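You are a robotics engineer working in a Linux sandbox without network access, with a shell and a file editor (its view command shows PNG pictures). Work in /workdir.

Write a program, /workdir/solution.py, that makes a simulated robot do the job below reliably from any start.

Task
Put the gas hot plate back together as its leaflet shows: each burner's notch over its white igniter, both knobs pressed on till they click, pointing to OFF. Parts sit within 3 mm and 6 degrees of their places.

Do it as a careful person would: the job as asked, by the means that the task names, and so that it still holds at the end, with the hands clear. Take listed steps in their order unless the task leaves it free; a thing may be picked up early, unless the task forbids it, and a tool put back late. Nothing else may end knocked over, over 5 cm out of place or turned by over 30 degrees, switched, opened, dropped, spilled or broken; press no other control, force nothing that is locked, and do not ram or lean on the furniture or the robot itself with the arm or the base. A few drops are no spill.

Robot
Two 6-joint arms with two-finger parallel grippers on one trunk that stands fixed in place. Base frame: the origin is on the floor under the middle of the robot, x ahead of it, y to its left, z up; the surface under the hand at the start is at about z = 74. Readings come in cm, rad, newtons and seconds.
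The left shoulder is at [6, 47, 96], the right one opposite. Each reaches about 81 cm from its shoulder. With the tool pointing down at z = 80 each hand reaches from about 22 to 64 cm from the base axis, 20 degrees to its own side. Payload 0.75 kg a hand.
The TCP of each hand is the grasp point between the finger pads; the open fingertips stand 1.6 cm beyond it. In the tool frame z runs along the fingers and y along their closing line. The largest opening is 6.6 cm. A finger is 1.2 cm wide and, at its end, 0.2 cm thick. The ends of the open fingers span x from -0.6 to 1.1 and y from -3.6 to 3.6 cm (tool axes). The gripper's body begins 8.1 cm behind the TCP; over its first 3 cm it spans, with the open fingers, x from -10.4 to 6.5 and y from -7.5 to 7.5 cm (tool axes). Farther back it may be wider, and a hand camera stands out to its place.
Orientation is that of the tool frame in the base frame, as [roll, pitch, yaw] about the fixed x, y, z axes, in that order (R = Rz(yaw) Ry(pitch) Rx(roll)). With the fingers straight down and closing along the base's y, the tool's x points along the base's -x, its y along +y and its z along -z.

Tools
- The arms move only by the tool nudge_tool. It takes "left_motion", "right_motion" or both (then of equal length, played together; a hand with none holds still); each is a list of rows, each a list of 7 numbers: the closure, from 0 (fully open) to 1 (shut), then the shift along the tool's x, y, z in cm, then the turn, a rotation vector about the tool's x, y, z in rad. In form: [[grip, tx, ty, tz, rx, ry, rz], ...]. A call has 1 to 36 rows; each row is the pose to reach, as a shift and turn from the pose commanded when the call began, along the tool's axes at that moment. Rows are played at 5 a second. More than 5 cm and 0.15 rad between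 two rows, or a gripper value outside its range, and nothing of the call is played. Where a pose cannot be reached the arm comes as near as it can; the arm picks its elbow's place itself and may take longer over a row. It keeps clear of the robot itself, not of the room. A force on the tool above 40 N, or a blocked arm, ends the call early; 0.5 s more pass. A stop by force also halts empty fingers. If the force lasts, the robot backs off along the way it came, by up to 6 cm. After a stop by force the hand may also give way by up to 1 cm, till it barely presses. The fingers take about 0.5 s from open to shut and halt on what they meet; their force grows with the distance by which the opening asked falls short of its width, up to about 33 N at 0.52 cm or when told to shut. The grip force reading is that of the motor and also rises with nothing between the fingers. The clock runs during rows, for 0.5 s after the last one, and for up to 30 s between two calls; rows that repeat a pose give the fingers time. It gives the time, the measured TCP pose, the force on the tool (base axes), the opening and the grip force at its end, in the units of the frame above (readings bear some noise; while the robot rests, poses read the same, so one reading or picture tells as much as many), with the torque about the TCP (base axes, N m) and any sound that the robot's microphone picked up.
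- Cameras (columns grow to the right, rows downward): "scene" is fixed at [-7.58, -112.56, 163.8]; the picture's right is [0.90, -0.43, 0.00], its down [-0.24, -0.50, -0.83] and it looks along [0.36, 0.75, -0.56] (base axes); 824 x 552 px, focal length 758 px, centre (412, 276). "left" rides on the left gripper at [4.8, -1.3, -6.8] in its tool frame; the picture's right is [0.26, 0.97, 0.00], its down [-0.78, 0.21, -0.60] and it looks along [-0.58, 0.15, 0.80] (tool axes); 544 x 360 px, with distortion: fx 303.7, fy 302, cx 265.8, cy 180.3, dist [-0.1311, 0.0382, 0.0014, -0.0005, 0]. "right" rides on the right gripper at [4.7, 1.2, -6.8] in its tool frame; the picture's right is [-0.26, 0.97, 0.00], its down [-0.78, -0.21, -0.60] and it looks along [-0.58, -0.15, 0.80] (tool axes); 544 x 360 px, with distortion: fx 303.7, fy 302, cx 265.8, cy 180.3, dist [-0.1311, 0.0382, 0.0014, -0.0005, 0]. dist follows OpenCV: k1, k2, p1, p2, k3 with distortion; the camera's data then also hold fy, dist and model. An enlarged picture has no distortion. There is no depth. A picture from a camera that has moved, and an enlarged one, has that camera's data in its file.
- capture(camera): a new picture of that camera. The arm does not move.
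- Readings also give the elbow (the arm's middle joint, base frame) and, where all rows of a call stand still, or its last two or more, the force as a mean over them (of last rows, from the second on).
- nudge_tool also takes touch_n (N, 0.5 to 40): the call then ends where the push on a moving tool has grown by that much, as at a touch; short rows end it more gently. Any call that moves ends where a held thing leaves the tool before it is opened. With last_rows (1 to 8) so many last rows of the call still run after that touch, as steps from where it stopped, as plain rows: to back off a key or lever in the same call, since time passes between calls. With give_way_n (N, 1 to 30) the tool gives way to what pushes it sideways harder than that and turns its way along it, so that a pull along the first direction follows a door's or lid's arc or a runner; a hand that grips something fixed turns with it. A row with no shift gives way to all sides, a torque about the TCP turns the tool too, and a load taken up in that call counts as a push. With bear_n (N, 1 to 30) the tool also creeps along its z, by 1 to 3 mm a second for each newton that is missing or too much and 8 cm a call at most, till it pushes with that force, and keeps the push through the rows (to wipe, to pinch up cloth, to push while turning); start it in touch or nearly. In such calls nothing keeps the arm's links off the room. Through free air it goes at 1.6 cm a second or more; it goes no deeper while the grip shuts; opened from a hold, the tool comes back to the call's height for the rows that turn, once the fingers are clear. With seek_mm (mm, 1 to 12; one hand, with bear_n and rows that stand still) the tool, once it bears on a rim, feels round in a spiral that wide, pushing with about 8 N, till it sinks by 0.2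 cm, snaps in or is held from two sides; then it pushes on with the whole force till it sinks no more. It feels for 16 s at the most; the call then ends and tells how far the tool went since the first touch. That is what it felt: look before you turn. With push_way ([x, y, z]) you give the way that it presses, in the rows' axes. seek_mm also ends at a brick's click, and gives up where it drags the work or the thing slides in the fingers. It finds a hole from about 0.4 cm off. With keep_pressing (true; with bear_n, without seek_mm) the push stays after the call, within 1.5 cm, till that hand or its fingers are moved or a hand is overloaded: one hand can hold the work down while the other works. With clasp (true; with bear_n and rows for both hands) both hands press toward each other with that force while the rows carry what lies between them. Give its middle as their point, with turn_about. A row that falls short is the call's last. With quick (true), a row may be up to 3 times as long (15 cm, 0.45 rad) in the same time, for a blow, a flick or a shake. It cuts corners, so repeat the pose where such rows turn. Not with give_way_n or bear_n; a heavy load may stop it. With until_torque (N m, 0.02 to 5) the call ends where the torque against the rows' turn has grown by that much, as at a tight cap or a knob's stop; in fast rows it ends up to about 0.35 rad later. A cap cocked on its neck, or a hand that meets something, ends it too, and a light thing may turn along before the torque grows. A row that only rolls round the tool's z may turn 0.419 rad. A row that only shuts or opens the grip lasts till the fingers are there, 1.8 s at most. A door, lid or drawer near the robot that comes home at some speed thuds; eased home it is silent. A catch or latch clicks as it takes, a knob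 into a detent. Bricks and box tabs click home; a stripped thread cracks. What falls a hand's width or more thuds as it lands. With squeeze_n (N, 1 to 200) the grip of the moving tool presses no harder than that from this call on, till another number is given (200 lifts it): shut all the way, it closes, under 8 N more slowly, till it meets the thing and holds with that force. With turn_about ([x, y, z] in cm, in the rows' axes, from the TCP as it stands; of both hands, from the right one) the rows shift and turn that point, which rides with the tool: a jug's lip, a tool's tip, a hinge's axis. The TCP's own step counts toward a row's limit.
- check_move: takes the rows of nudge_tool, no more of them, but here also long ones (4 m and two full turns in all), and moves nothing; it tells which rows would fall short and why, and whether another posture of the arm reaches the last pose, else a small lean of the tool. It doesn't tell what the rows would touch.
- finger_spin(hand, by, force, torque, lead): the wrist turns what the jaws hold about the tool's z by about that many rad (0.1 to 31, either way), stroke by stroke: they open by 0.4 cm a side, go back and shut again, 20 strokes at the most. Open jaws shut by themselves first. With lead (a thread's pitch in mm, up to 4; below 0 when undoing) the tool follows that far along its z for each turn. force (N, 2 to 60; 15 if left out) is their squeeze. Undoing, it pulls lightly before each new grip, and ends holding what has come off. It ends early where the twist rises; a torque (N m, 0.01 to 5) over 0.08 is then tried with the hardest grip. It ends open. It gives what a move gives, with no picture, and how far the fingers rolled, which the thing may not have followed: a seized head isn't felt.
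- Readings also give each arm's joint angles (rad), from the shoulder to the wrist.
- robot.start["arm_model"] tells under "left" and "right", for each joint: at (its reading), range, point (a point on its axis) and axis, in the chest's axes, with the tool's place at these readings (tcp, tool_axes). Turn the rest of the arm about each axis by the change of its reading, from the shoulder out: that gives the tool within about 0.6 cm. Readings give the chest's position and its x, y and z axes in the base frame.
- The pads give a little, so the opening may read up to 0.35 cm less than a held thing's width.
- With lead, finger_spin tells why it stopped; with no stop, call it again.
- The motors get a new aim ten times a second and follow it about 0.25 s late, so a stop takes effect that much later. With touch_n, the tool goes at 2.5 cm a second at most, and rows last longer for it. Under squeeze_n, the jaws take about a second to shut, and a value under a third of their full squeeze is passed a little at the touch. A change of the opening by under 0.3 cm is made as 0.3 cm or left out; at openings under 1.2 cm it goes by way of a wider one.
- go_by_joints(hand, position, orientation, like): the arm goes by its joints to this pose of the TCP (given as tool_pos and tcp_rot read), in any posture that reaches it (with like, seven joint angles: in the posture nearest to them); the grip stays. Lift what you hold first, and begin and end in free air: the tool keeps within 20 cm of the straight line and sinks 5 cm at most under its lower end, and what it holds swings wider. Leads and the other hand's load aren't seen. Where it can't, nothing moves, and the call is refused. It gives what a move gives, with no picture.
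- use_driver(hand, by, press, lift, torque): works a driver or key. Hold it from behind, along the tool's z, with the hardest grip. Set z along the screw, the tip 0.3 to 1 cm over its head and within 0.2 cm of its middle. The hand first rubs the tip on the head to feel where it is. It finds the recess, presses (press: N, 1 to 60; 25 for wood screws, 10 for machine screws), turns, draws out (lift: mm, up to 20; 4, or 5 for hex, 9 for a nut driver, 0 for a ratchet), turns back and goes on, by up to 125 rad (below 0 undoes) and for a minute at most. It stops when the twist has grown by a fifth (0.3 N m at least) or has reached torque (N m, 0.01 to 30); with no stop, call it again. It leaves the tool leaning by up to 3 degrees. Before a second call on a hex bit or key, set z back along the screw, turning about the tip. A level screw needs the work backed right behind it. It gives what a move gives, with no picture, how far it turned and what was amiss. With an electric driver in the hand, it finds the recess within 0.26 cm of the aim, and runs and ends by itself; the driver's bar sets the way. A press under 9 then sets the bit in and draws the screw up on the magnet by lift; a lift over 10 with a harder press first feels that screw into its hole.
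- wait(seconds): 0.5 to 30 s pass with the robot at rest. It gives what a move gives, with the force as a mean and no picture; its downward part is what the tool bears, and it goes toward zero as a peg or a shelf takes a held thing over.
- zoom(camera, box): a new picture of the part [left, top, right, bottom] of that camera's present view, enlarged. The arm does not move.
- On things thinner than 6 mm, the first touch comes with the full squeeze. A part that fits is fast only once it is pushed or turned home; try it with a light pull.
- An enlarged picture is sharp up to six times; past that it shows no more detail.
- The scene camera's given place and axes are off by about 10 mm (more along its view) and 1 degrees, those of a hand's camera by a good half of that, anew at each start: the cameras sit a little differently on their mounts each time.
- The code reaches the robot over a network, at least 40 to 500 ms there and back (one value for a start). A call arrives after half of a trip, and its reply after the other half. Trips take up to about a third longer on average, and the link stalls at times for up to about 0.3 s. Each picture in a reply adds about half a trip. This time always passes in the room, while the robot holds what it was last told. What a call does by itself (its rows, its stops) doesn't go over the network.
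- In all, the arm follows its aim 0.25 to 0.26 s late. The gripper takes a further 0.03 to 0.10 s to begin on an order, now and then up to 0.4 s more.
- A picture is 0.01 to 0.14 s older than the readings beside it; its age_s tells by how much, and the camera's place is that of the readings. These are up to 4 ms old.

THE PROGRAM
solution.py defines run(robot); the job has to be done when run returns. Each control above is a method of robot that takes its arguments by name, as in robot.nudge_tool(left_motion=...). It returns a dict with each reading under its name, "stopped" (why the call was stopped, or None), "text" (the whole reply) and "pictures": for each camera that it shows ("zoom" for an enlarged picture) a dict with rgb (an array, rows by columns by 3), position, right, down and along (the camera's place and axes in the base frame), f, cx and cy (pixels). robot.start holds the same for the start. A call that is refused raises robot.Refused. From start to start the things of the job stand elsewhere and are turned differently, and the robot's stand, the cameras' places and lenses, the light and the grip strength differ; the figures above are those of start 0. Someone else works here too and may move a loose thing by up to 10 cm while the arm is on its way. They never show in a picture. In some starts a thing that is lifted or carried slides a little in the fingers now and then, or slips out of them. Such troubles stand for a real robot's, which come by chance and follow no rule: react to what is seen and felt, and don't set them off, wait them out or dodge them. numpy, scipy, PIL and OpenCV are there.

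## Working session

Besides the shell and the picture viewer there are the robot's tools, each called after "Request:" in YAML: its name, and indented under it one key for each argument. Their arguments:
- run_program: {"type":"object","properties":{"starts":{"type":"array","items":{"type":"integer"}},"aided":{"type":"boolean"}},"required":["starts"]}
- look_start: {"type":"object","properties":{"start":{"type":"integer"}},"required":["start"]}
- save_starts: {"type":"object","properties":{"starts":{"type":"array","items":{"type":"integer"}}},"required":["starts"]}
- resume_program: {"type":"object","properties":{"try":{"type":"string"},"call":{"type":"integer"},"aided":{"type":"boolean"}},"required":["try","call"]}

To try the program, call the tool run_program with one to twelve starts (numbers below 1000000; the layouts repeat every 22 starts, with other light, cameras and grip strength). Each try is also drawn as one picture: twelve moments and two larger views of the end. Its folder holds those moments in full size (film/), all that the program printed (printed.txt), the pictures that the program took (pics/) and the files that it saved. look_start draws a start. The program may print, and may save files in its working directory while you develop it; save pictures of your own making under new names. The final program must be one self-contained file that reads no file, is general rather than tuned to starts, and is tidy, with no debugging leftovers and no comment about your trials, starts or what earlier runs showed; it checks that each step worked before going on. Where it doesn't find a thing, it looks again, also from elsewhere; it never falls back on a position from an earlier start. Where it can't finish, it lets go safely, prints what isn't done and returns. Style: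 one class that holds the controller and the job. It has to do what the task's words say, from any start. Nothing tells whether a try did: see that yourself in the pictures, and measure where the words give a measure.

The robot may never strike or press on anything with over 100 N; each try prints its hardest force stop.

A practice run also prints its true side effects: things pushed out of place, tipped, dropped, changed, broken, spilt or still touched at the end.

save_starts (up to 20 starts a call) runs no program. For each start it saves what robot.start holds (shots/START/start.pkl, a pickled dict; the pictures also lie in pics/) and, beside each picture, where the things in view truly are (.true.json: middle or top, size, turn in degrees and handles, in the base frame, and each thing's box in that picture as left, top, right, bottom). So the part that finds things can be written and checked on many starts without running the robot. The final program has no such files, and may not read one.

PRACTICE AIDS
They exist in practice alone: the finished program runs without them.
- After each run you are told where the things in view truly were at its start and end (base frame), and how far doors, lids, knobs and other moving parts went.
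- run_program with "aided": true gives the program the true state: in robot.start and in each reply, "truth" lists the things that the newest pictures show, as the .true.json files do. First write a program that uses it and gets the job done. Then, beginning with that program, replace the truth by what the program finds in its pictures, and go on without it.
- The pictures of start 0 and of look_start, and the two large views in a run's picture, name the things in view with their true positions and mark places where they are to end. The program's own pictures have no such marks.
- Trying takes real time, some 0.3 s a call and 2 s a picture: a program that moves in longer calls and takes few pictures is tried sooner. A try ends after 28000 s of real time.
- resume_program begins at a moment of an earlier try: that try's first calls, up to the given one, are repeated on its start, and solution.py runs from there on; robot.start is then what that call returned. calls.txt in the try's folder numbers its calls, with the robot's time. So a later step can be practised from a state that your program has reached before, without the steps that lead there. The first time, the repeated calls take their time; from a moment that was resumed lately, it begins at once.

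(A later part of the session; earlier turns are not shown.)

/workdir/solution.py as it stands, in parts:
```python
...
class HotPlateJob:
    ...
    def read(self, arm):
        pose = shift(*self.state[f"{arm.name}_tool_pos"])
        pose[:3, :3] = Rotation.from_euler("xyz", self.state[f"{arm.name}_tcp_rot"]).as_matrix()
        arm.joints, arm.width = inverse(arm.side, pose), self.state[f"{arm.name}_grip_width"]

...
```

```bash
cd /workdir; wc -l src/*.py; cat src/*.py > solution.py; python -c "import ast;ast.parse(open('solution.py').read())"; cat lg.sh; cat summ.py | head -50
```

```text
  165 src/a_geometry.py
  194 src/b_shapes.py
  217 src/c_vision.py
  143 src/d_maps.py
  883 src/e_job.py
 1602 total
#!/bin/bash
# compact log: lg.sh run from to [exclude]
awk "/$2/,/$3/" runs/$1*/log.txt | grep -v "${4:-plate view}" | sed 's/ err \[.*//' | awk '{$1=$1};1' | cut -c1-${5:-110} | paste -sd'|'
import json,glob,pickle,sys
ab={'gas hot plate':'HP','drip pan':'pan','large burner':'LB','small burner':'SB','large burner cap':'LC','small burner cap':'SC','burner grate':'gr','burner knob':'kn','hot plate board':'bd'}
for s in list(range(24)):
    T={}
    for f in glob.glob(f'shots/{s}/pics/*.true.json'):
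        for t in json.load(open(f))['things']:
            T[(t['name'],tuple(t['centre']))]=t
    o=[]
    for k in sorted(T):
        t=T[k]
        o.append(f"{ab.get(t['name'],t['name'])}({t['centre'][0]:.0f},{t['centre'][1]:.0f}"+(f",y{t['yaw']:.0f}" if t['name'] in('gas hot plate',) else '')+(f",T{t['tilt']}" if t['tilt'] else '')+")")
    d=pickle.load(open(f'shots/{s}/start.pkl','rb'))
    print(s,' '.join(o),'z',[t['foot_top_z'][0] for t in T.values() if t['name']=='gas hot plate'], d['chest position'])
```

```bash
cd /workdir; cat src/a_geometry.py src/b_shapes.py
```

```text
"""Puts the gas hot plate together: knobs, drip pans, burners, caps and grates.

Lengths are in cm and angles in rad; poses are 4 x 4 matrices. Things are measured by fitting
the outlines of simple solid models to the pictures of the hand cameras.
"""
import pickle, sys #DBG
import re
from contextlib import suppress
from itertools import product
from types import SimpleNamespace as Record

import cv2
import numpy as np
from numpy.linalg import inv, norm
from scipy.ndimage import gaussian_filter1d, maximum_filter1d
from scipy.optimize import least_squares
from scipy.spatial.transform import Rotation

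X, Y, Z = range(3)
DEG = np.pi / 180


# ---------------------------------------------------------------- poses

def turn(axis, angle):
    """Rotation(s) about a coordinate axis."""
    angle = np.asarray(angle, float)
    i, j = (axis + 1) % 3, (axis + 2) % 3
    pose = np.zeros(angle.shape + (4, 4))
    pose[..., axis, axis] = pose[..., 3, 3] = 1
    pose[..., i, i] = pose[..., j, j] = np.cos(angle)
    pose[..., j, i], pose[..., i, j] = np.sin(angle), -np.sin(angle)
    return pose


def shift(x, y, z):
    """Translation(s)."""
    offset = np.stack(np.broadcast_arrays(x, y, z), -1)
    pose = np.tile(np.eye(4), offset.shape[:-1] + (1, 1))
    pose[..., :3, 3] = offset
    return pose


def from_vector(vector):
    """Pose from a translation followed by a rotation vector."""
    pose = shift(*vector[:3])
    pose[:3, :3] = Rotation.from_rotvec(vector[3:]).as_matrix()
    return pose


def to_vector(pose):
    return np.concatenate([pose[..., :3, 3], Rotation.from_matrix(pose[..., :3, :3]).as_rotvec()], -1)


def apply(pose, points):
    return points @ np.swapaxes(pose[..., :3, :3], -1, -2) + pose[..., None, :3, 3]


def unit(vectors):
    return vectors / (norm(vectors, axis=-1, keepdims=True) + 1e-12)


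def tilt_of(pose):
    return np.arccos(np.clip(pose[2, 2], -1, 1))


def yaw_of(pose):
    return np.arctan2(pose[1, 0] - pose[0, 1], pose[0, 0] + pose[1, 1])


def grid(*axes):
    """All combinations of the given values, as one flat array for each axis."""
    return [a.ravel() for a in np.meshgrid(*axes, indexing="ij")]


def ring(radius, z, count):
    angle = (np.arange(count) + 0.5) * 2 * np.pi / count
    return np.c_[radius * np.cos(angle), radius * np.sin(angle), np.full(count, z)]


# ---------------------------------------------------------------- the robot's build

LEFT, RIGHT = -1, 1
UPPER_ARM, ELBOW_SET, FOREARM, HAND = np.hypot(30, 6), np.arctan2(6, 30), 30.0, 20.0
JOINT_LOW = np.array([-3.054, -1.815, ELBOW_SET, -3.054, 0.0, -3.054])
JOINT_HIGH = np.array([3.054, 1.221, 2.6, 3.054, 2.199, 3.054])
FULL_OPENING = 6.59
PAD_X, TIP_Z = 0.4, 1.6
SAG, FRICTION = DEG * np.array([[0, 1.6, 0.7, 0, -0.3, 0], [0.15, 1.2, 0.35, 0.2, 0.1, 0.2]])
HEAVY_SAG = DEG * np.array([0, 0.9, 0.2, 0, 0, 0])
LIFTING_REACH = 55.0
PLATFORM_X, PLATFORM_Z = 19.0, 85.5
MOUNT = {LEFT: from_vector([4.77, -1.27, -6.83, -0.544, -0.419, 1.265]),
         RIGHT: from_vector([4.77, 1.27, -6.83, -0.449, -0.582, 1.760])}


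def shoulder(side):
    return np.array([6.0, -47.0 * side, 96.0])


def forward(side, joints):
    """Tool pose(s) for the six joint angles."""
    waist, lift, elbow, roll, pitch, spin = np.moveaxis(joints, -1, 0)
    return (shift(*shoulder(side)) @ turn(Z, side * waist) @ turn(Y, lift) @ shift(6, 0, 30)
            @ turn(Y, elbow) @ shift(0, 0, FOREARM)
            @ turn(Z, side * roll) @ turn(Y, pitch) @ turn(Z, side * spin) @ shift(0, 0, HAND))


def inverse(side, pose):
    """Joint angles for tool pose(s); out of reach, the elbow comes out straight."""
    wrist = pose[..., :3, 3] - HAND * pose[..., :3, 2] - shoulder(side)
    span = np.clip(norm(wrist, axis=-1), 5, UPPER_ARM + FOREARM - 1e-9)
    bend = np.pi - np.arccos((UPPER_ARM ** 2 + FOREARM ** 2 - span ** 2) / (2 * UPPER_ARM * FOREARM))
    waist = np.arctan2(wrist[..., 1], wrist[..., 0])
    lift = (np.arctan2(norm(wrist[..., :2], axis=-1), wrist[..., 2]) - ELBOW_SET
            - np.arctan2(FOREARM * np.sin(bend), UPPER_ARM + FOREARM * np.cos(bend)))
    rest = turn(Y, -(lift + bend + ELBOW_SET)) @ turn(Z, -waist) @ pose
    return np.stack([side * waist, lift, bend + ELBOW_SET,
                     side * np.arctan2(rest[..., 1, 2], rest[..., 0, 2]),
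                     np.arccos(np.clip(rest[..., 2, 2], -1, 1)),
                     side * np.arctan2(rest[..., 2, 1], -rest[..., 2, 0])], -1)


def strain(joints):
    """Cost of a posture: it grows near the joints' limits and is infinite too close to them."""
    room = np.minimum(joints - JOINT_LOW, JOINT_HIGH - joints) - [0.1, 0.06, 0.35, 0.1, 0.25, 0.07]
    cost = (np.exp(-np.abs(room) / [0.1, 0.1, 0.22, 0.1, 0.15, 0.06]) * [1, 2, 5, 1, 2, 1]).sum(-1)
    return np.where((room > 0).all(-1), cost, np.inf)


def too_far_to_lift(joints):
    """Whether the wrist is so far out that the shoulder can hold a heavy part but not raise it."""
    lift, elbow = joints[..., 1], joints[..., 2]
    return UPPER_ARM * np.sin(lift + ELBOW_SET) + FOREARM * np.sin(lift + elbow) > LIFTING_REACH


def hand_pose(heading, lean):
    """Fingers down and leaning toward the heading, which is also the camera's side."""
    return turn(Z, heading) @ turn(Y, -np.asarray(lean)) @ turn(X, np.pi)


def finger_points(opening, sign, lengths):
    """Points on the four long edges of a finger, at these lengths behind its tip."""
    return np.array([[x + widening * back, sign * (opening / 2 + y + slope * back), 1.44 - back]
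                     for back in lengths
                     for x, widening in ((0.913, 0.198), (-0.084, -0.353))
                     for y, slope in ((0.0, 0.096), (0.163, 0.442))])


def hand_hull(side, opening):
    """Points on the hand (tool frame) and the room to keep under each."""
    tips = [finger_points(opening, sign, [1.44 - TIP_Z, 0.7]) for sign in (1, -1)]
    body = [finger_points(opening, sign, [1.6, 2.6, 3.6, 4.6]) for sign in (1, -1)]
    body += [np.c_[tuple(grid(*block))] for block in (
        ([-2.5, 0, 2.6], np.outer([1, -1], opening / 2 + np.array([1, 2.5, 4])), [-3.5, -6]),
        ([-2.5, 2.5], np.linspace(-7.5, 7.5, 7), [-8.1, -11]),
        ([-3, 3], [-3, 3], [-15, -20]),
        ([3.5, 6.5], 1.3 * side + np.array([-2, 0, 2]), [-5.8, -9]),
        ([-5, -7.5], [-2.3, 0, 2.3], [-8.1]),
        ([-10.4], [-2.3, 0, 2.3], [-9.4]),
        ([-11.2], [-2.3, 0, 2.3], [-11.7]))]
    tips, body = np.vstack(tips), np.vstack(body)
    return np.vstack([tips, body]), np.r_[np.full(len(tips), 0.05), np.full(len(body), 0.6)]


# ---------------------------------------------------------------- solid models

GROUND, RED, BLACK, STEEL, BRASS, WHITE, MIRROR, HOLE, WOOD = range(9)


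def contrast_table():
    """For two materials, the mix of red, green and blue in which the first is the brighter."""
    table = np.zeros((9, 9, 3))
    for first, second, mix in (
            (RED, GROUND, (0.8, -1.3, 0)), (RED, BLACK, (1, -0.4, 0)), (RED, STEEL, (0.6, -0.7, -0.5)),
            (RED, WHITE, (0, -0.5, -0.5)), (RED, BRASS, (0.5, -1.5, 1)),
            (BLACK, GROUND, (-0.4, -0.4, -0.2)), (BLACK, STEEL, (-0.4, -0.4, -0.2)),
            (BLACK, BRASS, (-0.8, -0.4, 0)), (BLACK, WHITE, (-0.3, -0.3, -0.3)),
            (BRASS, GROUND, (0.3, 0.3, -1.3)), (BRASS, HOLE, (0.5, 0.3, -1.3)), (BRASS, STEEL, (0.5, 0.2, -1)),
            (STEEL, GROUND, (-1, 0, 1.4)), (STEEL, MIRROR, (-1, 0, 1.4))):
        table[first, second], table[second, first] = mix, np.negative(mix)
    return table


CONTRAST = contrast_table()


def tube(inner, outer, low, high, material, at=(0, 0), wall=None, rounding=0.0):
    return (*at, inner, outer - rounding, low + rounding, high - rounding,
            material, material if wall is None else wall, rounding)


def block(xs, ys, zs, material, rounding=0.0):
    limits = np.sort([xs, ys, zs]) + [rounding, -rounding]
    return (*limits.ravel(), material, rounding)


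def solid(tubes=(), blocks=(), step=0.2, roughness=0.0):
    """A model of upright tubes and blocks, with points along its edges.

    Rounded pieces are kept as their sharp cores; the hull has them at full size.
    """
    tubes, blocks = np.reshape(tubes, (-1, 9)), np.reshape(blocks, (-1, 8))
    edges = []
    for x, y, inner, outer, low, high, _, _, rounding in tubes:
        for radius, z in zip(*grid([r for r in (inner, outer) if r], [low, high] if high - low > 0.05 else [high])):
            points = ring(radius, z, int(np.clip(6.3 * radius / step, 12, 110)))
            edges.append(np.c_[points + [x, y, 0], unit(np.cross([0, 0, 1], points)), np.full(len(points), rounding)])
    for *limits, _, rounding in blocks:
        limits = np.reshape(limits, (3, 2))
        flat = limits[Z, 1] - limits[Z, 0] < 0.05
        for axis in (X, Y) if flat else (X, Y, Z):
            values = [limits[X], limits[Y], limits[Z, 1:] if flat else limits[Z]]
            count = int(np.clip((limits[axis, 1] - limits[axis, 0]) / step, 1, 40))
            values[axis] = np.linspace(*limits[axis], 2 * count + 1)[1::2]
            points = np.c_[tuple(grid(*values))]
            edges.append(np.c_[points, np.tile([*np.eye(3)[axis], rounding], (len(points), 1))])
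    hull = Record(tubes=tubes + tubes[:, -1:] * [0, 0, 0, 1, -1, 1, 0, 0, 0],
                  blocks=blocks + blocks[:, -1:] * [-1, 1, -1, 1, -1, 1, 0, 0])
    return Record(tubes=tubes, blocks=blocks, hull=hull, edges=np.vstack(edges), roughness=roughness)


def cast(shape, eye, rays):
    """How far along each ray from the eye the shape is met, and its material there."""
    rays = np.where(np.abs(rays) < 1e-9, 1e-9, rays)
    dx, dy, dz = rays.T[..., None]
    x, y, inner, outer, low, high, material, wall, _ = shape.tubes.T
    x, y, flat = x - eye[X], y - eye[Y], dx * dx + dy * dy
    middle, aside = (dx * x + dy * y) / flat, (dx * y - dy * x) ** 2 / flat
    outside, bore = (np.sqrt(np.maximum(r * r - aside, 0) / flat) for r in (outer, inner))
    first, last = np.sort([(low - eye[Z]) / dz, (high - eye[Z]) / dz], axis=0)
    near = np.maximum(first, middle - outside)
    materials = np.where(near > first, wall, material)
    in_bore = np.abs(near - middle) < bore
    near, materials = np.where(in_bore, middle + bore, near), np.where(in_bore, material, materials)
    depths = np.where((near < np.minimum(last, middle + outside)) & (near > 0), near, np.inf)

    near, far = 0, np.inf
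    for axis in (X, Y, Z):
        a, b = (shape.blocks[:, 2 * axis + k] - eye[axis] for k in (0, 1))
        a, b = a / rays[:, axis, None], b / rays[:, axis, None]
        near, far = np.maximum(near, np.minimum(a, b)), np.minimum(far, np.maximum(a, b))
    depths = np.hstack([depths, np.where(near < far, near, np.inf)])
    materials = np.hstack([materials, np.broadcast_to(shape.blocks[:, 6], near.shape)])
    nearest = np.arange(len(rays)), depths.argmin(1)
    return depths[nearest], np.where(np.isfinite(depths[nearest]), materials[nearest], GROUND).astype(int)


# The plate's frame lies in the middle of its top, x from the knobs toward the burners.
PLATE_HEIGHT = 5.6
BURNER_X, KNOB_X, SEAT_Y, FOOT = 2.8, -8.3, 9.5, 6.6
LETTER_STROKES = (
    (-0.50, 0.60, 3.57, 3.85), (-0.50, 0.60, 2.88, 3.16), (-0.06, 0.19, 2.98, 3.72), (-0.50, 0.60, 2.45, 2.73),
    (-0.38, 0.48, -2.57, -2.33), (-0.38, -0.17, -2.99, -2.38),
    (2.56, 3.48, 0.01, 0.25), (3.28, 3.48, -0.46, 0.12), (2.88, 3.09, -0.44, 0.12),
    (2.56, 3.48, -0.78, -0.54), (3.28, 3.48, -1.25, -0.68), (2.88, 3.09, -1.23, -0.68))


def plate_shape():
    tubes, blocks = [], [block((-10.97, 10.97), (-18.97, 18.97), (-4.5, 0), RED, 0.91)]
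    for y, peg, igniter in ((SEAT_Y, 1.0, 2.35), (-SEAT_Y, 0.71, 1.75)):
        tubes += [tube(0, 0.79, 0, 0.445, BLACK, (BURNER_X + i, y + j))
                  for i in (FOOT, -FOOT) for j in (FOOT, -FOOT)]
        tubes += [tube(0, 2.865, 0.29, 0.59, STEEL, (BURNER_X, y)),
                  tube(0, 2.95, 0, 0.25, STEEL, (BURNER_X, y)),
                  tube(0, peg, 0.3, 1.55, BRASS, (BURNER_X, y), rounding=0.2),
                  tube(0, 0.2, 0.4, 2.1, WHITE, (BURNER_X - igniter, y), rounding=0.08),
                  tube(0, 0.7, 0.03, 0.05, STEEL, (KNOB_X, y)),
                  tube(0, 0.28, 0, 1.2, BRASS, (KNOB_X, y), rounding=0.08),
                  tube(0.25, 0.485, 0, 0.02, WHITE, (KNOB_X + 3.02, y + 0.815)),
                  tube(0.23, 0.455, 0, 0.02, WHITE, (KNOB_X + 0.05, y - 3.465))]
        blocks += [block((KNOB_X + x0, KNOB_X + x1), (y + y0, y + y1), (0, 0.02), WHITE)
                   for x0, x1, y0, y1 in LETTER_STROKES]
    return solid(tubes, blocks, 0.25)


PLATE = plate_shape()
PLATE_BODY = solid(blocks=[block((-11, 11), (-19, 19), (-4.5, 0), RED)], step=10)

TABLE_Z, BOARD_THICKNESS, TABLE_BEFORE_BOARD = 74.0, 1.2, 2.5
BOARD_HALF = np.array([17.5, 44.0])
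BOARD = solid(blocks=[block(*np.outer(BOARD_HALF, [-1, 1]), (-BOARD_THICKNESS, 0), WOOD)], step=10)


# A part's frame lies in the middle of its underside, x toward a knob's mark or a burner's notch.
def grip(holds, depth, width, opening, cost=0.0):
    """Tool poses at every lean for holds whose y is the closing line; the fingertips go so deep below them."""
    index, lean = grid(np.arange(len(holds)), DEG * np.arange(-20, 47, 3))
    beyond = (depth - 0.55 * np.abs(np.sin(lean))) / np.cos(lean)
    hands = holds[index] @ hand_pose(0, lean) @ shift(-PAD_X, 0, beyond - TIP_Z)
    costs = np.broadcast_to(cost, len(holds))[index] + ((lean - 10 * DEG) / (28 * DEG)) ** 2
    return Record(hands=hands, costs=costs, width=width, opening=min(opening, FULL_OPENING),
                  low=holds[0, Z, 3] - depth)


# Of a kind of part: turns is its symmetry, entry the depth of its seat, tips how far it may go in tipped.
AROUND = DEG * np.arange(0, 360, 5)


def knob_kind():
    shape = solid([tube(0, 1.7, 0, 1.2, BLACK)],
                  [block((-1.65, 1.65), (-0.6, 0.6), (1.2, 2.7), BLACK, 0.3),
                   block((0.29, 1.47), (-0.14, 0.14), (2.69, 2.71), WHITE)], 0.12)
    by_ridge = grip(shift(0, 0, 2.1) @ turn(Z, [0, np.pi]), 0.7, 1.2, 3.0)
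    by_skirt = grip(shift(0, 0, 0.9) @ turn(Z, AROUND[::2]), 0.7, 3.4, 5.0, 2.0)
    return Record(name="knob", shape=shape, radius=1.7, height=2.7, turns=1, material=BLACK,
                  seat=shift(KNOB_X, 0, 0.15), entry=1.1, tips=[0], grips=[by_ridge, by_skirt])


def pan_kind():
    shape = solid([tube(5.85, 6.0, 0.2, 1.48, STEEL, wall=MIRROR), tube(3.12, 5.9, 0.1, 0.2, STEEL, wall=MIRROR)])
    around, sign = grid(AROUND[::2], [1, -1])
    wall = turn(Z, around) @ shift(5.76, 0, 1.0) @ turn(Y, 14 * DEG) @ turn(Z, sign * np.pi / 2)
    return Record(name="drip pan", shape=shape, radius=6.0, height=1.5, turns=36, material=STEEL,
                  seat=shift(BURNER_X, 0, 0), entry=2.1, tips=[0], grips=[grip(wall, 0.6, 0.2, 1.6)])


def burner_kind(name, radius, bore):
    shape = solid([tube(0, radius, 0.06, 1.25, BRASS), tube(0, bore, 1.25, 1.26, HOLE),
                   tube(radius - 0.95, radius - 0.07, 1.25, 1.98, BRASS)],
                  [block((radius - 0.84, radius + 0.1), (-0.36, 0.36), (1.98, 1.99), HOLE)], 0.1, 0.05)
    beside_notch = shift(0, 0, 1.3) @ turn(Z, AROUND[np.abs(np.cos(AROUND)) > np.sin(1.15 / radius)])
    return Record(name=name, shape=shape, radius=radius, height=2.0, turns=1, material=BRASS,
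                  seat=shift(BURNER_X, 0, 0.6) @ turn(Z, np.pi), entry=1.5, tips=[0, 3 * DEG, 6 * DEG],
                  grips=[grip(beside_notch, 0.8, 2 * radius, 2 * radius + 1.6)])


def cap_kind(name, radius):
    shape = solid([tube(0, radius, 0.5, 1.02, BLACK, rounding=0.08), tube(0, radius - 1.2, 0, 0.5, BLACK)], step=0.15)
    return Record(name=name, shape=shape, radius=radius, height=1.2, turns=24, material=BLACK,
                  seat=shift(BURNER_X, 0, 2.0), entry=0.5, tips=[0, 3 * DEG, 6 * DEG],
                  grips=[grip(shift(0, 0, 0.8) @ turn(Z, AROUND[::2]), 0.6, 2 * radius, 2 * radius + 1.6)])


def grate_kind():
    tubes = [tube(0, 0.35, 0, 2.1, BLACK, (i, j), rounding=0.15) for i in (FOOT, -FOOT) for j in (FOOT, -FOOT)]
    blocks = []
    for sign in (1, -1):
        for across, along, zs in (((6.2, 7), (-7, 7), (1.97, 2.97)), ((3.4, 7), (-0.35, 0.35), (2.97, 4.17))):
            across = sign * np.array(across)
            blocks += [block(across, along, zs, BLACK, 0.15), block(along, across, zs, BLACK, 0.15)]
    quarter, along, back = grid(np.arange(4) * np.pi / 2, [-4.6, -3.2, -1.8, 1.8, 3.2, 4.6], [0, np.pi])
    bars = turn(Z, quarter) @ shift(along, FOOT, 2.6) @ turn(Z, back)
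    return Record(name="grate", shape=solid(tubes, blocks, 0.35), radius=9.9, height=4.2, turns=4, material=BLACK,
                  seat=shift(BURNER_X, 0, 0), entry=0.8, tips=[0], grips=[grip(bars, 0.85, 0.8, 2.4, along ** 2 / 6)])


KNOB, PAN, GRATE = knob_kind(), pan_kind(), grate_kind()
LARGE_BURNER, SMALL_BURNER = burner_kind("large burner", 2.8, 1.125), burner_kind("small burner", 2.2, 0.83)
LARGE_CAP, SMALL_CAP = cap_kind("large cap", 2.9), cap_kind("small cap", 2.3)

KINDS = (GRATE, PAN, LARGE_BURNER, SMALL_BURNER, LARGE_CAP, SMALL_CAP, KNOB)

# The leaflet's steps in their order, each with the y of its seat on the plate.
STEPS = ((KNOB, SEAT_Y), (KNOB, -SEAT_Y), (PAN, SEAT_Y), (PAN, -SEAT_Y),
         (LARGE_BURNER, SEAT_Y), (SMALL_BURNER, -SEAT_Y), (LARGE_CAP, SEAT_Y), (SMALL_CAP, -SEAT_Y),
         (GRATE, SEAT_Y), (GRATE, -SEAT_Y))
```

```bash
cd /workdir; cat src/c_vision.py src/d_maps.py
```

```text
# ---------------------------------------------------------------- pictures

def project(lens, points):
    """Pixels of points given in the camera's frame."""
    x, y = np.moveaxis(points[..., :2] / np.maximum(points[..., 2:], 0.1), -1, 0)
    k1, k2, p1, p2, _ = lens.distortion
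    r2 = np.minimum(x * x + y * y, 3)
    radial = 1 + k1 * r2 + k2 * r2 * r2
    return np.stack([x * radial + 2 * p1 * x * y + p2 * (r2 + 2 * x * x),
                     y * radial + p1 * (r2 + 2 * y * y) + 2 * p2 * x * y], -1) * lens.focal + lens.centre


def rays_through(lens, pixels):
    """Directions of pixels, in the camera's frame."""
    flat = ((pixels - lens.centre) / lens.focal).reshape(-1, 1, 2)
    flat = cv2.undistortPoints(flat, np.eye(3), lens.distortion)[:, 0]
    return np.c_[flat, np.ones(len(flat))]


def sample(image, pixels):
    pixels = pixels.astype(np.float32)
    return cv2.remap(image, pixels[..., 0], pixels[..., 1], cv2.INTER_LINEAR, borderMode=cv2.BORDER_REPLICATE)


def pixels_of(view, points):
    return project(view.lens, apply(inv(view.pose), points))


def in_sight(view, points):
    """Whether points fall into the picture and not onto the robot's own fingers."""
    local = apply(inv(view.pose), points)
    column, row = np.moveaxis(np.round(project(view.lens, local)).astype(int), -1, 0)
    rows, columns = view.free.shape
    return view.free[np.clip(row, 0, rows - 1), np.clip(column, 0, columns - 1)] & (local[..., Z] > 2)


def free_of_fingers(size, lens, mount, opening):
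    """Mask of the pixels that the fingers leave free, without the picture's border."""
    mask = np.pad(np.zeros((size[0] - 2, size[1] - 2), np.uint8), 1, constant_values=1)
    window = np.float32([[-1.2, -0.8], [1.2, -0.8], [1.2, 0.8], [-1.2, 0.8]])
    for sign in (1, -1):
        root = np.c_[tuple(grid([-2, 2.3], sign * (opening / 2 + np.array([1.1, 8])), [-3.4, -5.5]))]
        for points in (finger_points(opening, sign, [0, 7]), root):
            points = apply(inv(mount), points)
            hull = cv2.convexHull(np.float32(points[:, :2] / np.maximum(points[:, 2:], 0.2)))
            area, corners = cv2.intersectConvexConvex(hull, window)
            if area > 0:
                border = np.linspace(corners[:, 0], np.roll(corners[:, 0], -1, 0), 12, axis=1).reshape(-1, 2)
                cv2.fillPoly(mask, [np.int32(np.round(project(lens, np.c_[border, np.ones(len(border))])))], 1)
    return cv2.dilate(mask, np.ones((9, 9), np.uint8)) == 0


def outline(shape, pose, view, others):
    """The shape's edge points that show in the view, with their normals and colour contrasts."""
    eye = (inv(pose) @ view.pose)[:3, 3]
    x, y, _, radius, low, high, _, _, rounding = shape.tubes[shape.tubes[:, 5] - shape.tubes[:, 4] > 0.3].T
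    bearing = np.arctan2(eye[Y] - y, eye[X] - x)
    spread = np.arccos(np.minimum(radius / np.hypot(eye[X] - x, eye[Y] - y), 1))
    flanks = [np.c_[x + radius * np.cos(angle), y + radius * np.sin(angle), low + (high - low) * share,
                    np.tile([0, 0, 1], (len(x), 1)), rounding]
              for angle in (bearing + spread, bearing - spread) for share in (0.2, 0.4, 0.6, 0.8)]
    edges = np.vstack([shape.edges, *flanks])
    edges = edges[in_sight(view, apply(pose, edges[:, :3]))]
    points, normals = edges[:, :3], unit(np.cross(edges[:, 3:6], edges[:, :3] - eye))
    rays = np.vstack([points + 0.02 * normals, points - 0.02 * normals]) - eye
    depth, material = cast(shape, eye, rays)
    for other, other_pose in others:
        other_depth, other_material = cast(other.hull, (inv(other_pose) @ view.pose)[:3, 3],
                                           rays @ (inv(other_pose) @ pose)[:3, :3].T)
        depth, material = np.minimum(depth, other_depth), np.where(other_depth < depth, other_material, material)
    depth, material = depth.reshape(2, -1), material.reshape(2, -1)
    mix = CONTRAST[material[0], material[1]]
    seen = mix.any(1) & (np.abs(depth.min(0) - 1) * norm(points - eye, axis=1) < 0.25)
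    outward = normals * np.where(depth[0] > depth[1], 1, -1)[:, None]
    points = points + outward * edges[:, 6:]
    rays = (points + 0.02 * outward - eye)[seen]
    seen[seen] = (1 - cast(shape.hull, eye, rays)[0]) * norm(rays, axis=1) < 0.25 + 1.5 * edges[seen, 6]
    return Record(points=points[seen], normals=normals[seen], mix=mix[seen])


def edge_pixels(lens, pose, edges):
    """For a pose in the camera's frame: the edges' pixels and normals, and their slopes by that pose."""
    points, normals = apply(pose, edges.points), edges.normals @ pose[:3, :3].T
    pixels = project(lens, points)
    across = unit(project(lens, points + 0.01 * np.cross(normals, unit(points))) - pixels)[:, ::-1] * [-1, 1]
    across *= np.sign(((project(lens, points + 0.01 * normals) - pixels) * across).sum(1))[:, None]
    slopes = np.stack([((project(lens, points + 1e-3 * pose[:3, axis]) - pixels) * across).sum(1) / 1e-3
                       for axis in (X, Y, Z)], 1)
    return pixels, across, np.c_[slopes, np.cross(edges.points, slopes)]


def find_edges(image, pixels, across, mix, reach):
    """Offset and strength of the likeliest edge across each pixel, within the reach."""
    steps = np.arange(-reach - 3, reach + 3.01, 0.5)
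    lines = pixels[:, None] + steps[:, None] * across[:, None]
    colours = sum(sample(image, lines + k * across[:, None, ::-1] * [-1, 1]) for k in (-1, 0, 1)) / 3
    rise = 2 * gaussian_filter1d(np.einsum("nsc,nc->ns", colours, mix), 1.4, axis=1, order=1)
    before, here, after, steps = rise[:, 5:-7], rise[:, 6:-6], rise[:, 7:-5], steps[6:-6]
    merit = np.where((here > before) & (here >= after) & (here > 2), np.minimum(here, 25 + 0.2 * here), 0)
    best = np.arange(len(pixels)), (merit * np.exp(-(steps / reach) ** 2)).argmax(1)
    fine = (before - after)[best] / np.minimum((before - 2 * here + after)[best], -1e-6)
    return steps[best[1]] + 0.25 * np.clip(fine, -1, 1), np.where(merit[best] > 0, here[best], 0)


def fit_edges(edges_in, pose, views, doubt, reaches, roughness=0.0):
    """Moves a pose until its edges lie on those in the views.

    doubt holds the standard deviations of the pose at the outset, reaches the search widths (cm)
    of the rounds. The result's score is the share of the edge points that were found.
    """
    prior, guess = np.diag(1 / np.square(doubt)), pose
    for number, reach in enumerate(reaches):
        if number % 2 == 0:
            outlines = [(view, edges_in(view, pose)) for view in views]
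        rows = []
        for view, edges in outlines:
            if len(edges.points):
                local = inv(view.pose) @ pose
                scale = view.lens.focal[0] / np.median(apply(local, edges.points)[:, Z])
                width = np.clip((reach + roughness) * scale, 2, 40)
                pixels, across, slopes = edge_pixels(view.lens, local, edges)
                offset, strength = find_edges(view.image, pixels, across, edges.mix, width)
                rows.append(np.c_[slopes, offset, strength, np.tile([width, scale], (len(offset), 1))])
        if sum(map(len, rows)) < 12:
            return Record(pose=guess, score=0.0, count=0, certainty=0 * prior)
        slopes, (offset, strength, width, scale) = np.vstack(rows)[:, :6], np.vstack(rows)[:, 6:].T
        step, home = np.zeros(6), to_vector(inv(pose) @ guess)
        for narrowing in 0.7 ** np.arange(6):
            spread = np.maximum(0.4 * width * narrowing, np.maximum(0.35, (0.015 + 1.5 * roughness) * scale))
            weight = 0.15 * np.minimum(strength / 15, 1) / (spread + (offset - slopes @ step) ** 2 / spread) ** 2
            certainty = (slopes.T * weight) @ slopes
            step = np.linalg.solve(certainty + prior, (slopes.T * weight) @ offset + prior @ home)
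        pose = pose @ from_vector(step)
    found = (np.abs(offset - slopes @ step) < np.maximum(0.9, (0.045 + roughness) * scale)) & (strength > 3)
    return Record(pose=pose, score=found.mean(), count=found.sum(), certainty=certainty)


WIDE, NARROW = (0.8, 0.6, 0.4, 0.25, 0.15, 0.1, 0.08, 0.08), (0.3, 0.2, 0.12, 0.08, 0.08, 0.08)


def fit(shape, pose, views, doubt, reaches=NARROW, others=(), pivot=np.eye(4)):
    """Fits a shape among others; the doubt holds at the pivot, a frame fixed to the shape."""
    def edges_in(view, at):
        edges = outline(shape, at @ inv(pivot), view, others)
        return Record(points=apply(inv(pivot), edges.points), normals=edges.normals @ pivot[:3, :3], mix=edges.mix)

    found = fit_edges(edges_in, pose @ pivot, views, doubt, reaches, shape.roughness)
    found.pose = found.pose @ inv(pivot)
    return found


def slide_onto_edges(shape, pose, view, reach):
    """The pose swung about the camera, by up to reach pixels, to where its outline matches best."""
    edges = outline(shape, pose, view, ())
    if len(edges.points) < 12:
        return pose
    pixels, across, _ = edge_pixels(view.lens, inv(view.pose) @ pose, edges)
    blurred = cv2.GaussianBlur(view.image, (0, 0), 2)
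    slopes = np.dstack([cv2.Sobel(blurred, -1, 1, 0), cv2.Sobel(blurred, -1, 0, 1)]) / 8 * view.free[..., None]
    slopes = np.pad(slopes, ((reach + 40,) * 2, (reach + 40,) * 2, (0, 0)))
    some = slice(None, None, len(pixels) // 250 + 1)
    mixes = np.c_[edges.mix * across[:, :1], edges.mix * across[:, 1:]][some]
    middle, span, tries = pixels.mean(0), 2 * reach + 1, []
    for angle in (0, -0.035, 0.035):
        corners = np.round((pixels[some] - middle) @ turn(Z, angle)[:2, :2].T + middle).astype(int) + 40
        match = sum(np.clip(slopes[y:y + span:2, x:x + span:2] @ mix, 0, 5) for (x, y), mix in zip(corners, mixes))
        row, column = np.unravel_index(match.argmax(), match.shape)
        tries.append((match.max(), angle, 2 * column - reach, 2 * row - reach))
    _, angle, *moved = max(tries)
    old, new = unit(rays_through(view.lens, np.array([middle, middle + moved])))
    swing = from_vector([0, 0, 0, *angle * new]) @ from_vector([0, 0, 0, *np.cross(old, new)])
    return view.pose @ swing @ inv(view.pose) @ pose


def fit_mount(side, lens, image):
    """The camera's pose on the hand, from a picture of its own wide open fingers."""
    mount, lines = MOUNT[side], []
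    for sign in (1, -1):
        tip, back = finger_points(FULL_OPENING - 0.017, sign, [0, 1]).reshape(2, 4, 3)
        for start, run, count in ((tip[0], tip[2] - tip[0], 10), (tip[1], 2.6 * (back[1] - tip[1]), 16),
                                  (tip[2], 3.6 * (back[2] - tip[2]), 16), (tip[0], tip[1] - tip[0], 2)):
            points = start + np.linspace(0, 1, count + 2)[1:-1, None] * run
            normals = unit(np.cross(run, points - mount[:3, 3]))
            outward = np.sign(((points - [0.2, sign * (FULL_OPENING / 2 + 0.3), 0]) * normals).sum(1))
            lines.append(np.c_[points, normals * outward[:, None]])
    lines = np.vstack(lines)
    edges = Record(points=lines[:, :3], normals=lines[:, 3:], mix=np.tile([0.45, 0.35, 0.2], (len(lines), 1)))
    _, across, _ = edge_pixels(lens, inv(mount), edges)
    light = cv2.GaussianBlur(np.log(image @ np.float32(edges.mix[0]) + 10), (0, 0), 2)
    slopes = np.dstack([cv2.Sobel(light, -1, 1, 0), cv2.Sobel(light, -1, 0, 1)]) / 8
    moves = np.c_[tuple(grid(np.linspace(-1.4, 1.4, 36), np.linspace(-1.4, 1.4, 36), np.linspace(-1.8, 1.8, 25)))]
    pixels = project(lens, apply(inv(mount), edges.points) - moves[:, None])
    match = np.clip((sample(slopes, pixels) * across).sum(-1), -0.02, 0.06).sum(1)
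    view = Record(image=image, lens=lens, pose=mount @ shift(*moves[match.argmax()]))
    hand = fit_edges(lambda *_: edges, np.eye(4), [view], [0.4] * 3 + [0.007] * 3, (0.2, 0.15, 0.1, 0.06, 0.06))
    return inv(hand.pose) @ view.pose, hand.score


def face_notch(kind, pose, views):
    """A burner's pose turned so that x points at its notch."""
    angles = np.arange(720) * DEG / 2
    inner = kind.radius - 0.84
    along, across = np.linspace(inner + 0.12, kind.radius - 0.2, 6), np.linspace(-0.25, 0.25, 6)
    lines = [(np.c_[along, np.full(6, sign * 0.36)], [0, sign * 0.06]) for sign in (1, -1)]
    lines.append((np.c_[np.full(6, inner), across], [-0.05, 0]))
    total, seen = np.zeros((3, 720)), np.zeros((3, 720))
    for view in views:
        for k, (line, step) in enumerate(lines):
            points = apply(pose @ turn(Z, angles), np.c_[np.vstack([line + step, line - step]), np.full(12, 1.98)])
            colours = np.log(sample(view.image, pixels_of(view, points)) + 20)
            visible = in_sight(view, points).all(1)
            total[k] += visible * np.sqrt(norm((colours[:, :6] - colours[:, 6:]).mean(1), axis=1))
            seen[k] += visible
    merit = gaussian_filter1d((total / np.maximum(seen, 1)).sum(0), 2, mode="wrap")
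    return pose @ turn(Z, angles[merit.argmax()])


# ---------------------------------------------------------------- maps of the table from above

CELL = 0.25
MAP_X, MAP_Y = np.meshgrid(np.arange(10, 100, CELL), np.arange(-80, 80, CELL), indexing="ij")
MAP_POINTS = np.dstack([MAP_X, MAP_Y, 0 * MAP_X])


def cells_of(points):
    return (np.clip((points[..., X] - MAP_X[0, 0]) / CELL + 0.5, 0, MAP_X.shape[0] - 1).astype(int),
            np.clip((points[..., Y] - MAP_Y[0, 0]) / CELL + 0.5, 0, MAP_Y.shape[1] - 1).astype(int))


def distance_from(pose):
    return np.hypot(MAP_X - pose[X, 3], MAP_Y - pose[Y, 3])


def widen(heights, radius):
    size = 2 * round(radius / CELL) + 1
    return cv2.dilate(heights, cv2.getStructuringElement(cv2.MORPH_ELLIPSE, (size, size)))


def beyond_board(board, points):
    """How far points lie outside the board's edge; below zero on it."""
    return (np.abs(apply(inv(board), points)[..., :2]) - BOARD_HALF).max(-1)


def from_above(view, height, plate=None):
    """The picture laid on the map at that height, and where it shows anything that the plate doesn't hide."""
    points = np.dstack(np.broadcast_arrays(MAP_X, MAP_Y, height))
    seen = in_sight(view, points)
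    if plate is not None:
        eye = (inv(plate) @ view.pose)[:3, 3]
        seen[seen] = cast(PLATE_BODY, eye, apply(inv(plate), points[seen]) - eye)[0] > 0.99
    return sample(view.image, pixels_of(view, points)), seen


def mosaic(views, height, plate):
    """Map of the logarithms of red, green and blue, each place mostly from the nearest view; nan where none shows it."""
    total, weights = np.zeros(MAP_X.shape + (3,)), np.zeros(MAP_X.shape + (1,))
    for view in views:
        colours, seen = from_above(view, height, plate)
        weight = (seen * np.exp(-(distance_from(view.pose) / 11) ** 2))[..., None]
        total, weights = total + weight * np.log(colours + 8), weights + weight
    return total / np.where(weights > 1e-9, weights, np.nan)


def heights_of(shape, pose, radius):
    """Map of the height of a shape's upper side; zero beside it."""
    near = distance_from(pose) < radius
    eye = pose[:3, 3] + [0, 0, 1000]
    rays = np.c_[MAP_X[near], MAP_Y[near], np.full(near.sum(), pose[Z, 3])] - eye
    depth, _ = cast(shape.hull, apply(inv(pose), eye[None])[0], rays @ pose[:3, :3])
    heights = np.zeros(MAP_X.shape, np.float32)
    heights[near] = np.maximum(eye[Z] - 1000 * depth, 0)
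    return heights


def best_matches(evidence, shape, material, yaws, least, area=True):
    """Poses in the area at which the evidence for a shape's material stands out from what is beside it, best first."""
    radius = np.ceil(norm(shape.edges[:, :2], axis=1).max() + 2)
    steps = np.arange(-radius, radius + CELL / 2, CELL)
    rays = np.c_[tuple(grid(steps, steps, [-1000]))]
    known, evidence = np.float32(np.isfinite(evidence)), np.float32(np.nan_to_num(evidence))

    def mean_over(patch):
        share = cv2.filter2D(known, -1, patch / patch.sum())
        return cv2.filter2D(evidence, -1, patch / patch.sum()) / np.where(share > 0.4, share, np.nan)

    merit, best_yaw = np.zeros(MAP_X.shape), np.zeros(MAP_X.shape)
    for yaw in yaws:
        inside = cast(shape, np.array([0, 0, 1000]), rays @ turn(Z, yaw)[:3, :3])[1] == material
        inside = np.float32(inside).reshape(len(steps), -1)
        match = mean_over(inside) - mean_over(widen(inside, 1.5) - widen(inside, 0.25))
        merit, best_yaw = np.fmax(merit, match), np.where(match > merit, yaw, best_yaw)
    peaks = zip(*np.nonzero(area & (merit > least) & (merit == cv2.dilate(merit, np.ones((13, 13))))))
    return [shift(MAP_X[cell], MAP_Y[cell], 0) @ turn(Z, best_yaw[cell])
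            for cell in sorted(peaks, key=lambda cell: -merit[cell])]


def find_plate(view, top):
    """The best fit of the plate in one view, given roughly the height of its top."""
    colours, seen = from_above(view, top)
    red, green, blue = np.moveaxis(colours + 1, -1, 0)
    evidence = seen * np.where((red > 1.3 * green) & (red > 1.15 * blue) & (green < 1.25 * blue), 1, -1)
    fits = [Record(score=0, count=0)]
    for spot in best_matches(evidence, PLATE_BODY, RED, DEG * np.arange(0, 180, 4), 0.05)[:3]:
        for flip, rise in zip(*grid([0, np.pi], [0, -1.5, 1.5])):
            pose = slide_onto_edges(PLATE, shift(0, 0, top + rise) @ spot @ turn(Z, flip), view, 40)
            fits.append(fit(PLATE, pose, [view], [3, 3, 3, 0.1, 0.1, 0.2], (1.5, 1.2, *WIDE)))
        if any(result.score > 0.7 and result.count > 200 for result in fits):
            break
    return max(fits, key=lambda result: result.score * result.count)


def warmth_of(colours, plate):
    """Map of how much more red than blue the colours are, counted from the wood around the plate."""
    warmth, distance = colours[..., 0] - colours[..., 2], distance_from(plate)
    around = warmth[(distance > 20) & (distance < 32) & (np.abs(MAP_X - plate[X, 3] + 6) < 14)]
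    return warmth - np.median(around[np.isfinite(around)])


def find_board(views, plate):
    """The pose of the wooden board, by its warm colour against the table's; None if it doesn't show."""
    level = plate[Z, 3] - PLATE_HEIGHT
    evidence = np.nan_to_num(np.clip(warmth_of(mosaic(views, level, plate), plate), -0.5, 0))
    spots = best_matches(evidence, BOARD, WOOD, DEG * np.arange(-8, 9, 1), 0.05, distance_from(plate) < 20)
    return shift(0, 0, level) @ spots[0] if spots else None


def likely_spots(kind, colours, plate, area):
    """Where in the area a mosaic's colours suggest a part of this kind."""
    if kind.material == STEEL:
        evidence, least = -np.minimum(np.abs(warmth_of(colours, plate) + 0.45), 0.4), 0.09
    elif kind.material == BRASS:
        evidence, least = colours[..., 1] - colours[..., 2], 0.3
    else:
        evidence, least = -colours.max(-1), 0.4
    yaws = DEG * np.arange(0, 90, 4) if kind is GRATE else [0]
    return best_matches(evidence, kind.shape, kind.material, yaws, least, area)


def recognise(kind, spot, height_doubt, views, others):
    """The best fit, in any one view, of a part that lies about at a spot: level, over an edge or fallen over."""
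    middle = spot @ shift(0, 0, kind.height / 2)
    rim = apply(middle, ring(kind.radius, 0, 12))
    views = sorted(views, key=lambda view: norm((view.pose - spot)[:3, 3]) - 30 * in_sight(view, rim).mean())
    views = [view for view in views[:2] if in_sight(view, rim).mean() > 0.5]
    over_edge = min(1.2 * BOARD_THICKNESS / kind.radius, 0.6)
    best = Record(score=0)
    for tipping, bar in ((0, 1), (over_edge, 0.85), (1.25 if kind is KNOB else over_edge + 0.22, 0.6)):
        ways = np.arange(4) * np.pi / 2 if tipping else [0]
        yaws = np.arange(8) * np.pi / 4 if kind is KNOB else [yaw_of(spot)]
        for view, way, yaw in product(views if best.score < bar else [], ways, yaws):
            pose = shift(*middle[:3, 3]) @ turn(Z, way) @ turn(Y, tipping) @ turn(Z, yaw - way) @ inv(middle) @ spot
            found = fit(kind.shape, pose, [view], [1, 1, height_doubt, 0.1, 0.1, 0.3], WIDE, others)
            if kind.material == BRASS and found.score > 0.3:
                pose = face_notch(kind, found.pose, [view])
                found = fit(kind.shape, pose, [view], [0.3, 0.3, 0.2, 0.05, 0.05, 0.1], NARROW, others)
            found.score *= min(found.count / 40, 1) * (1 - 0.05 * tipping)
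            best = max(best, found, key=lambda result: result.score)
    return best
```

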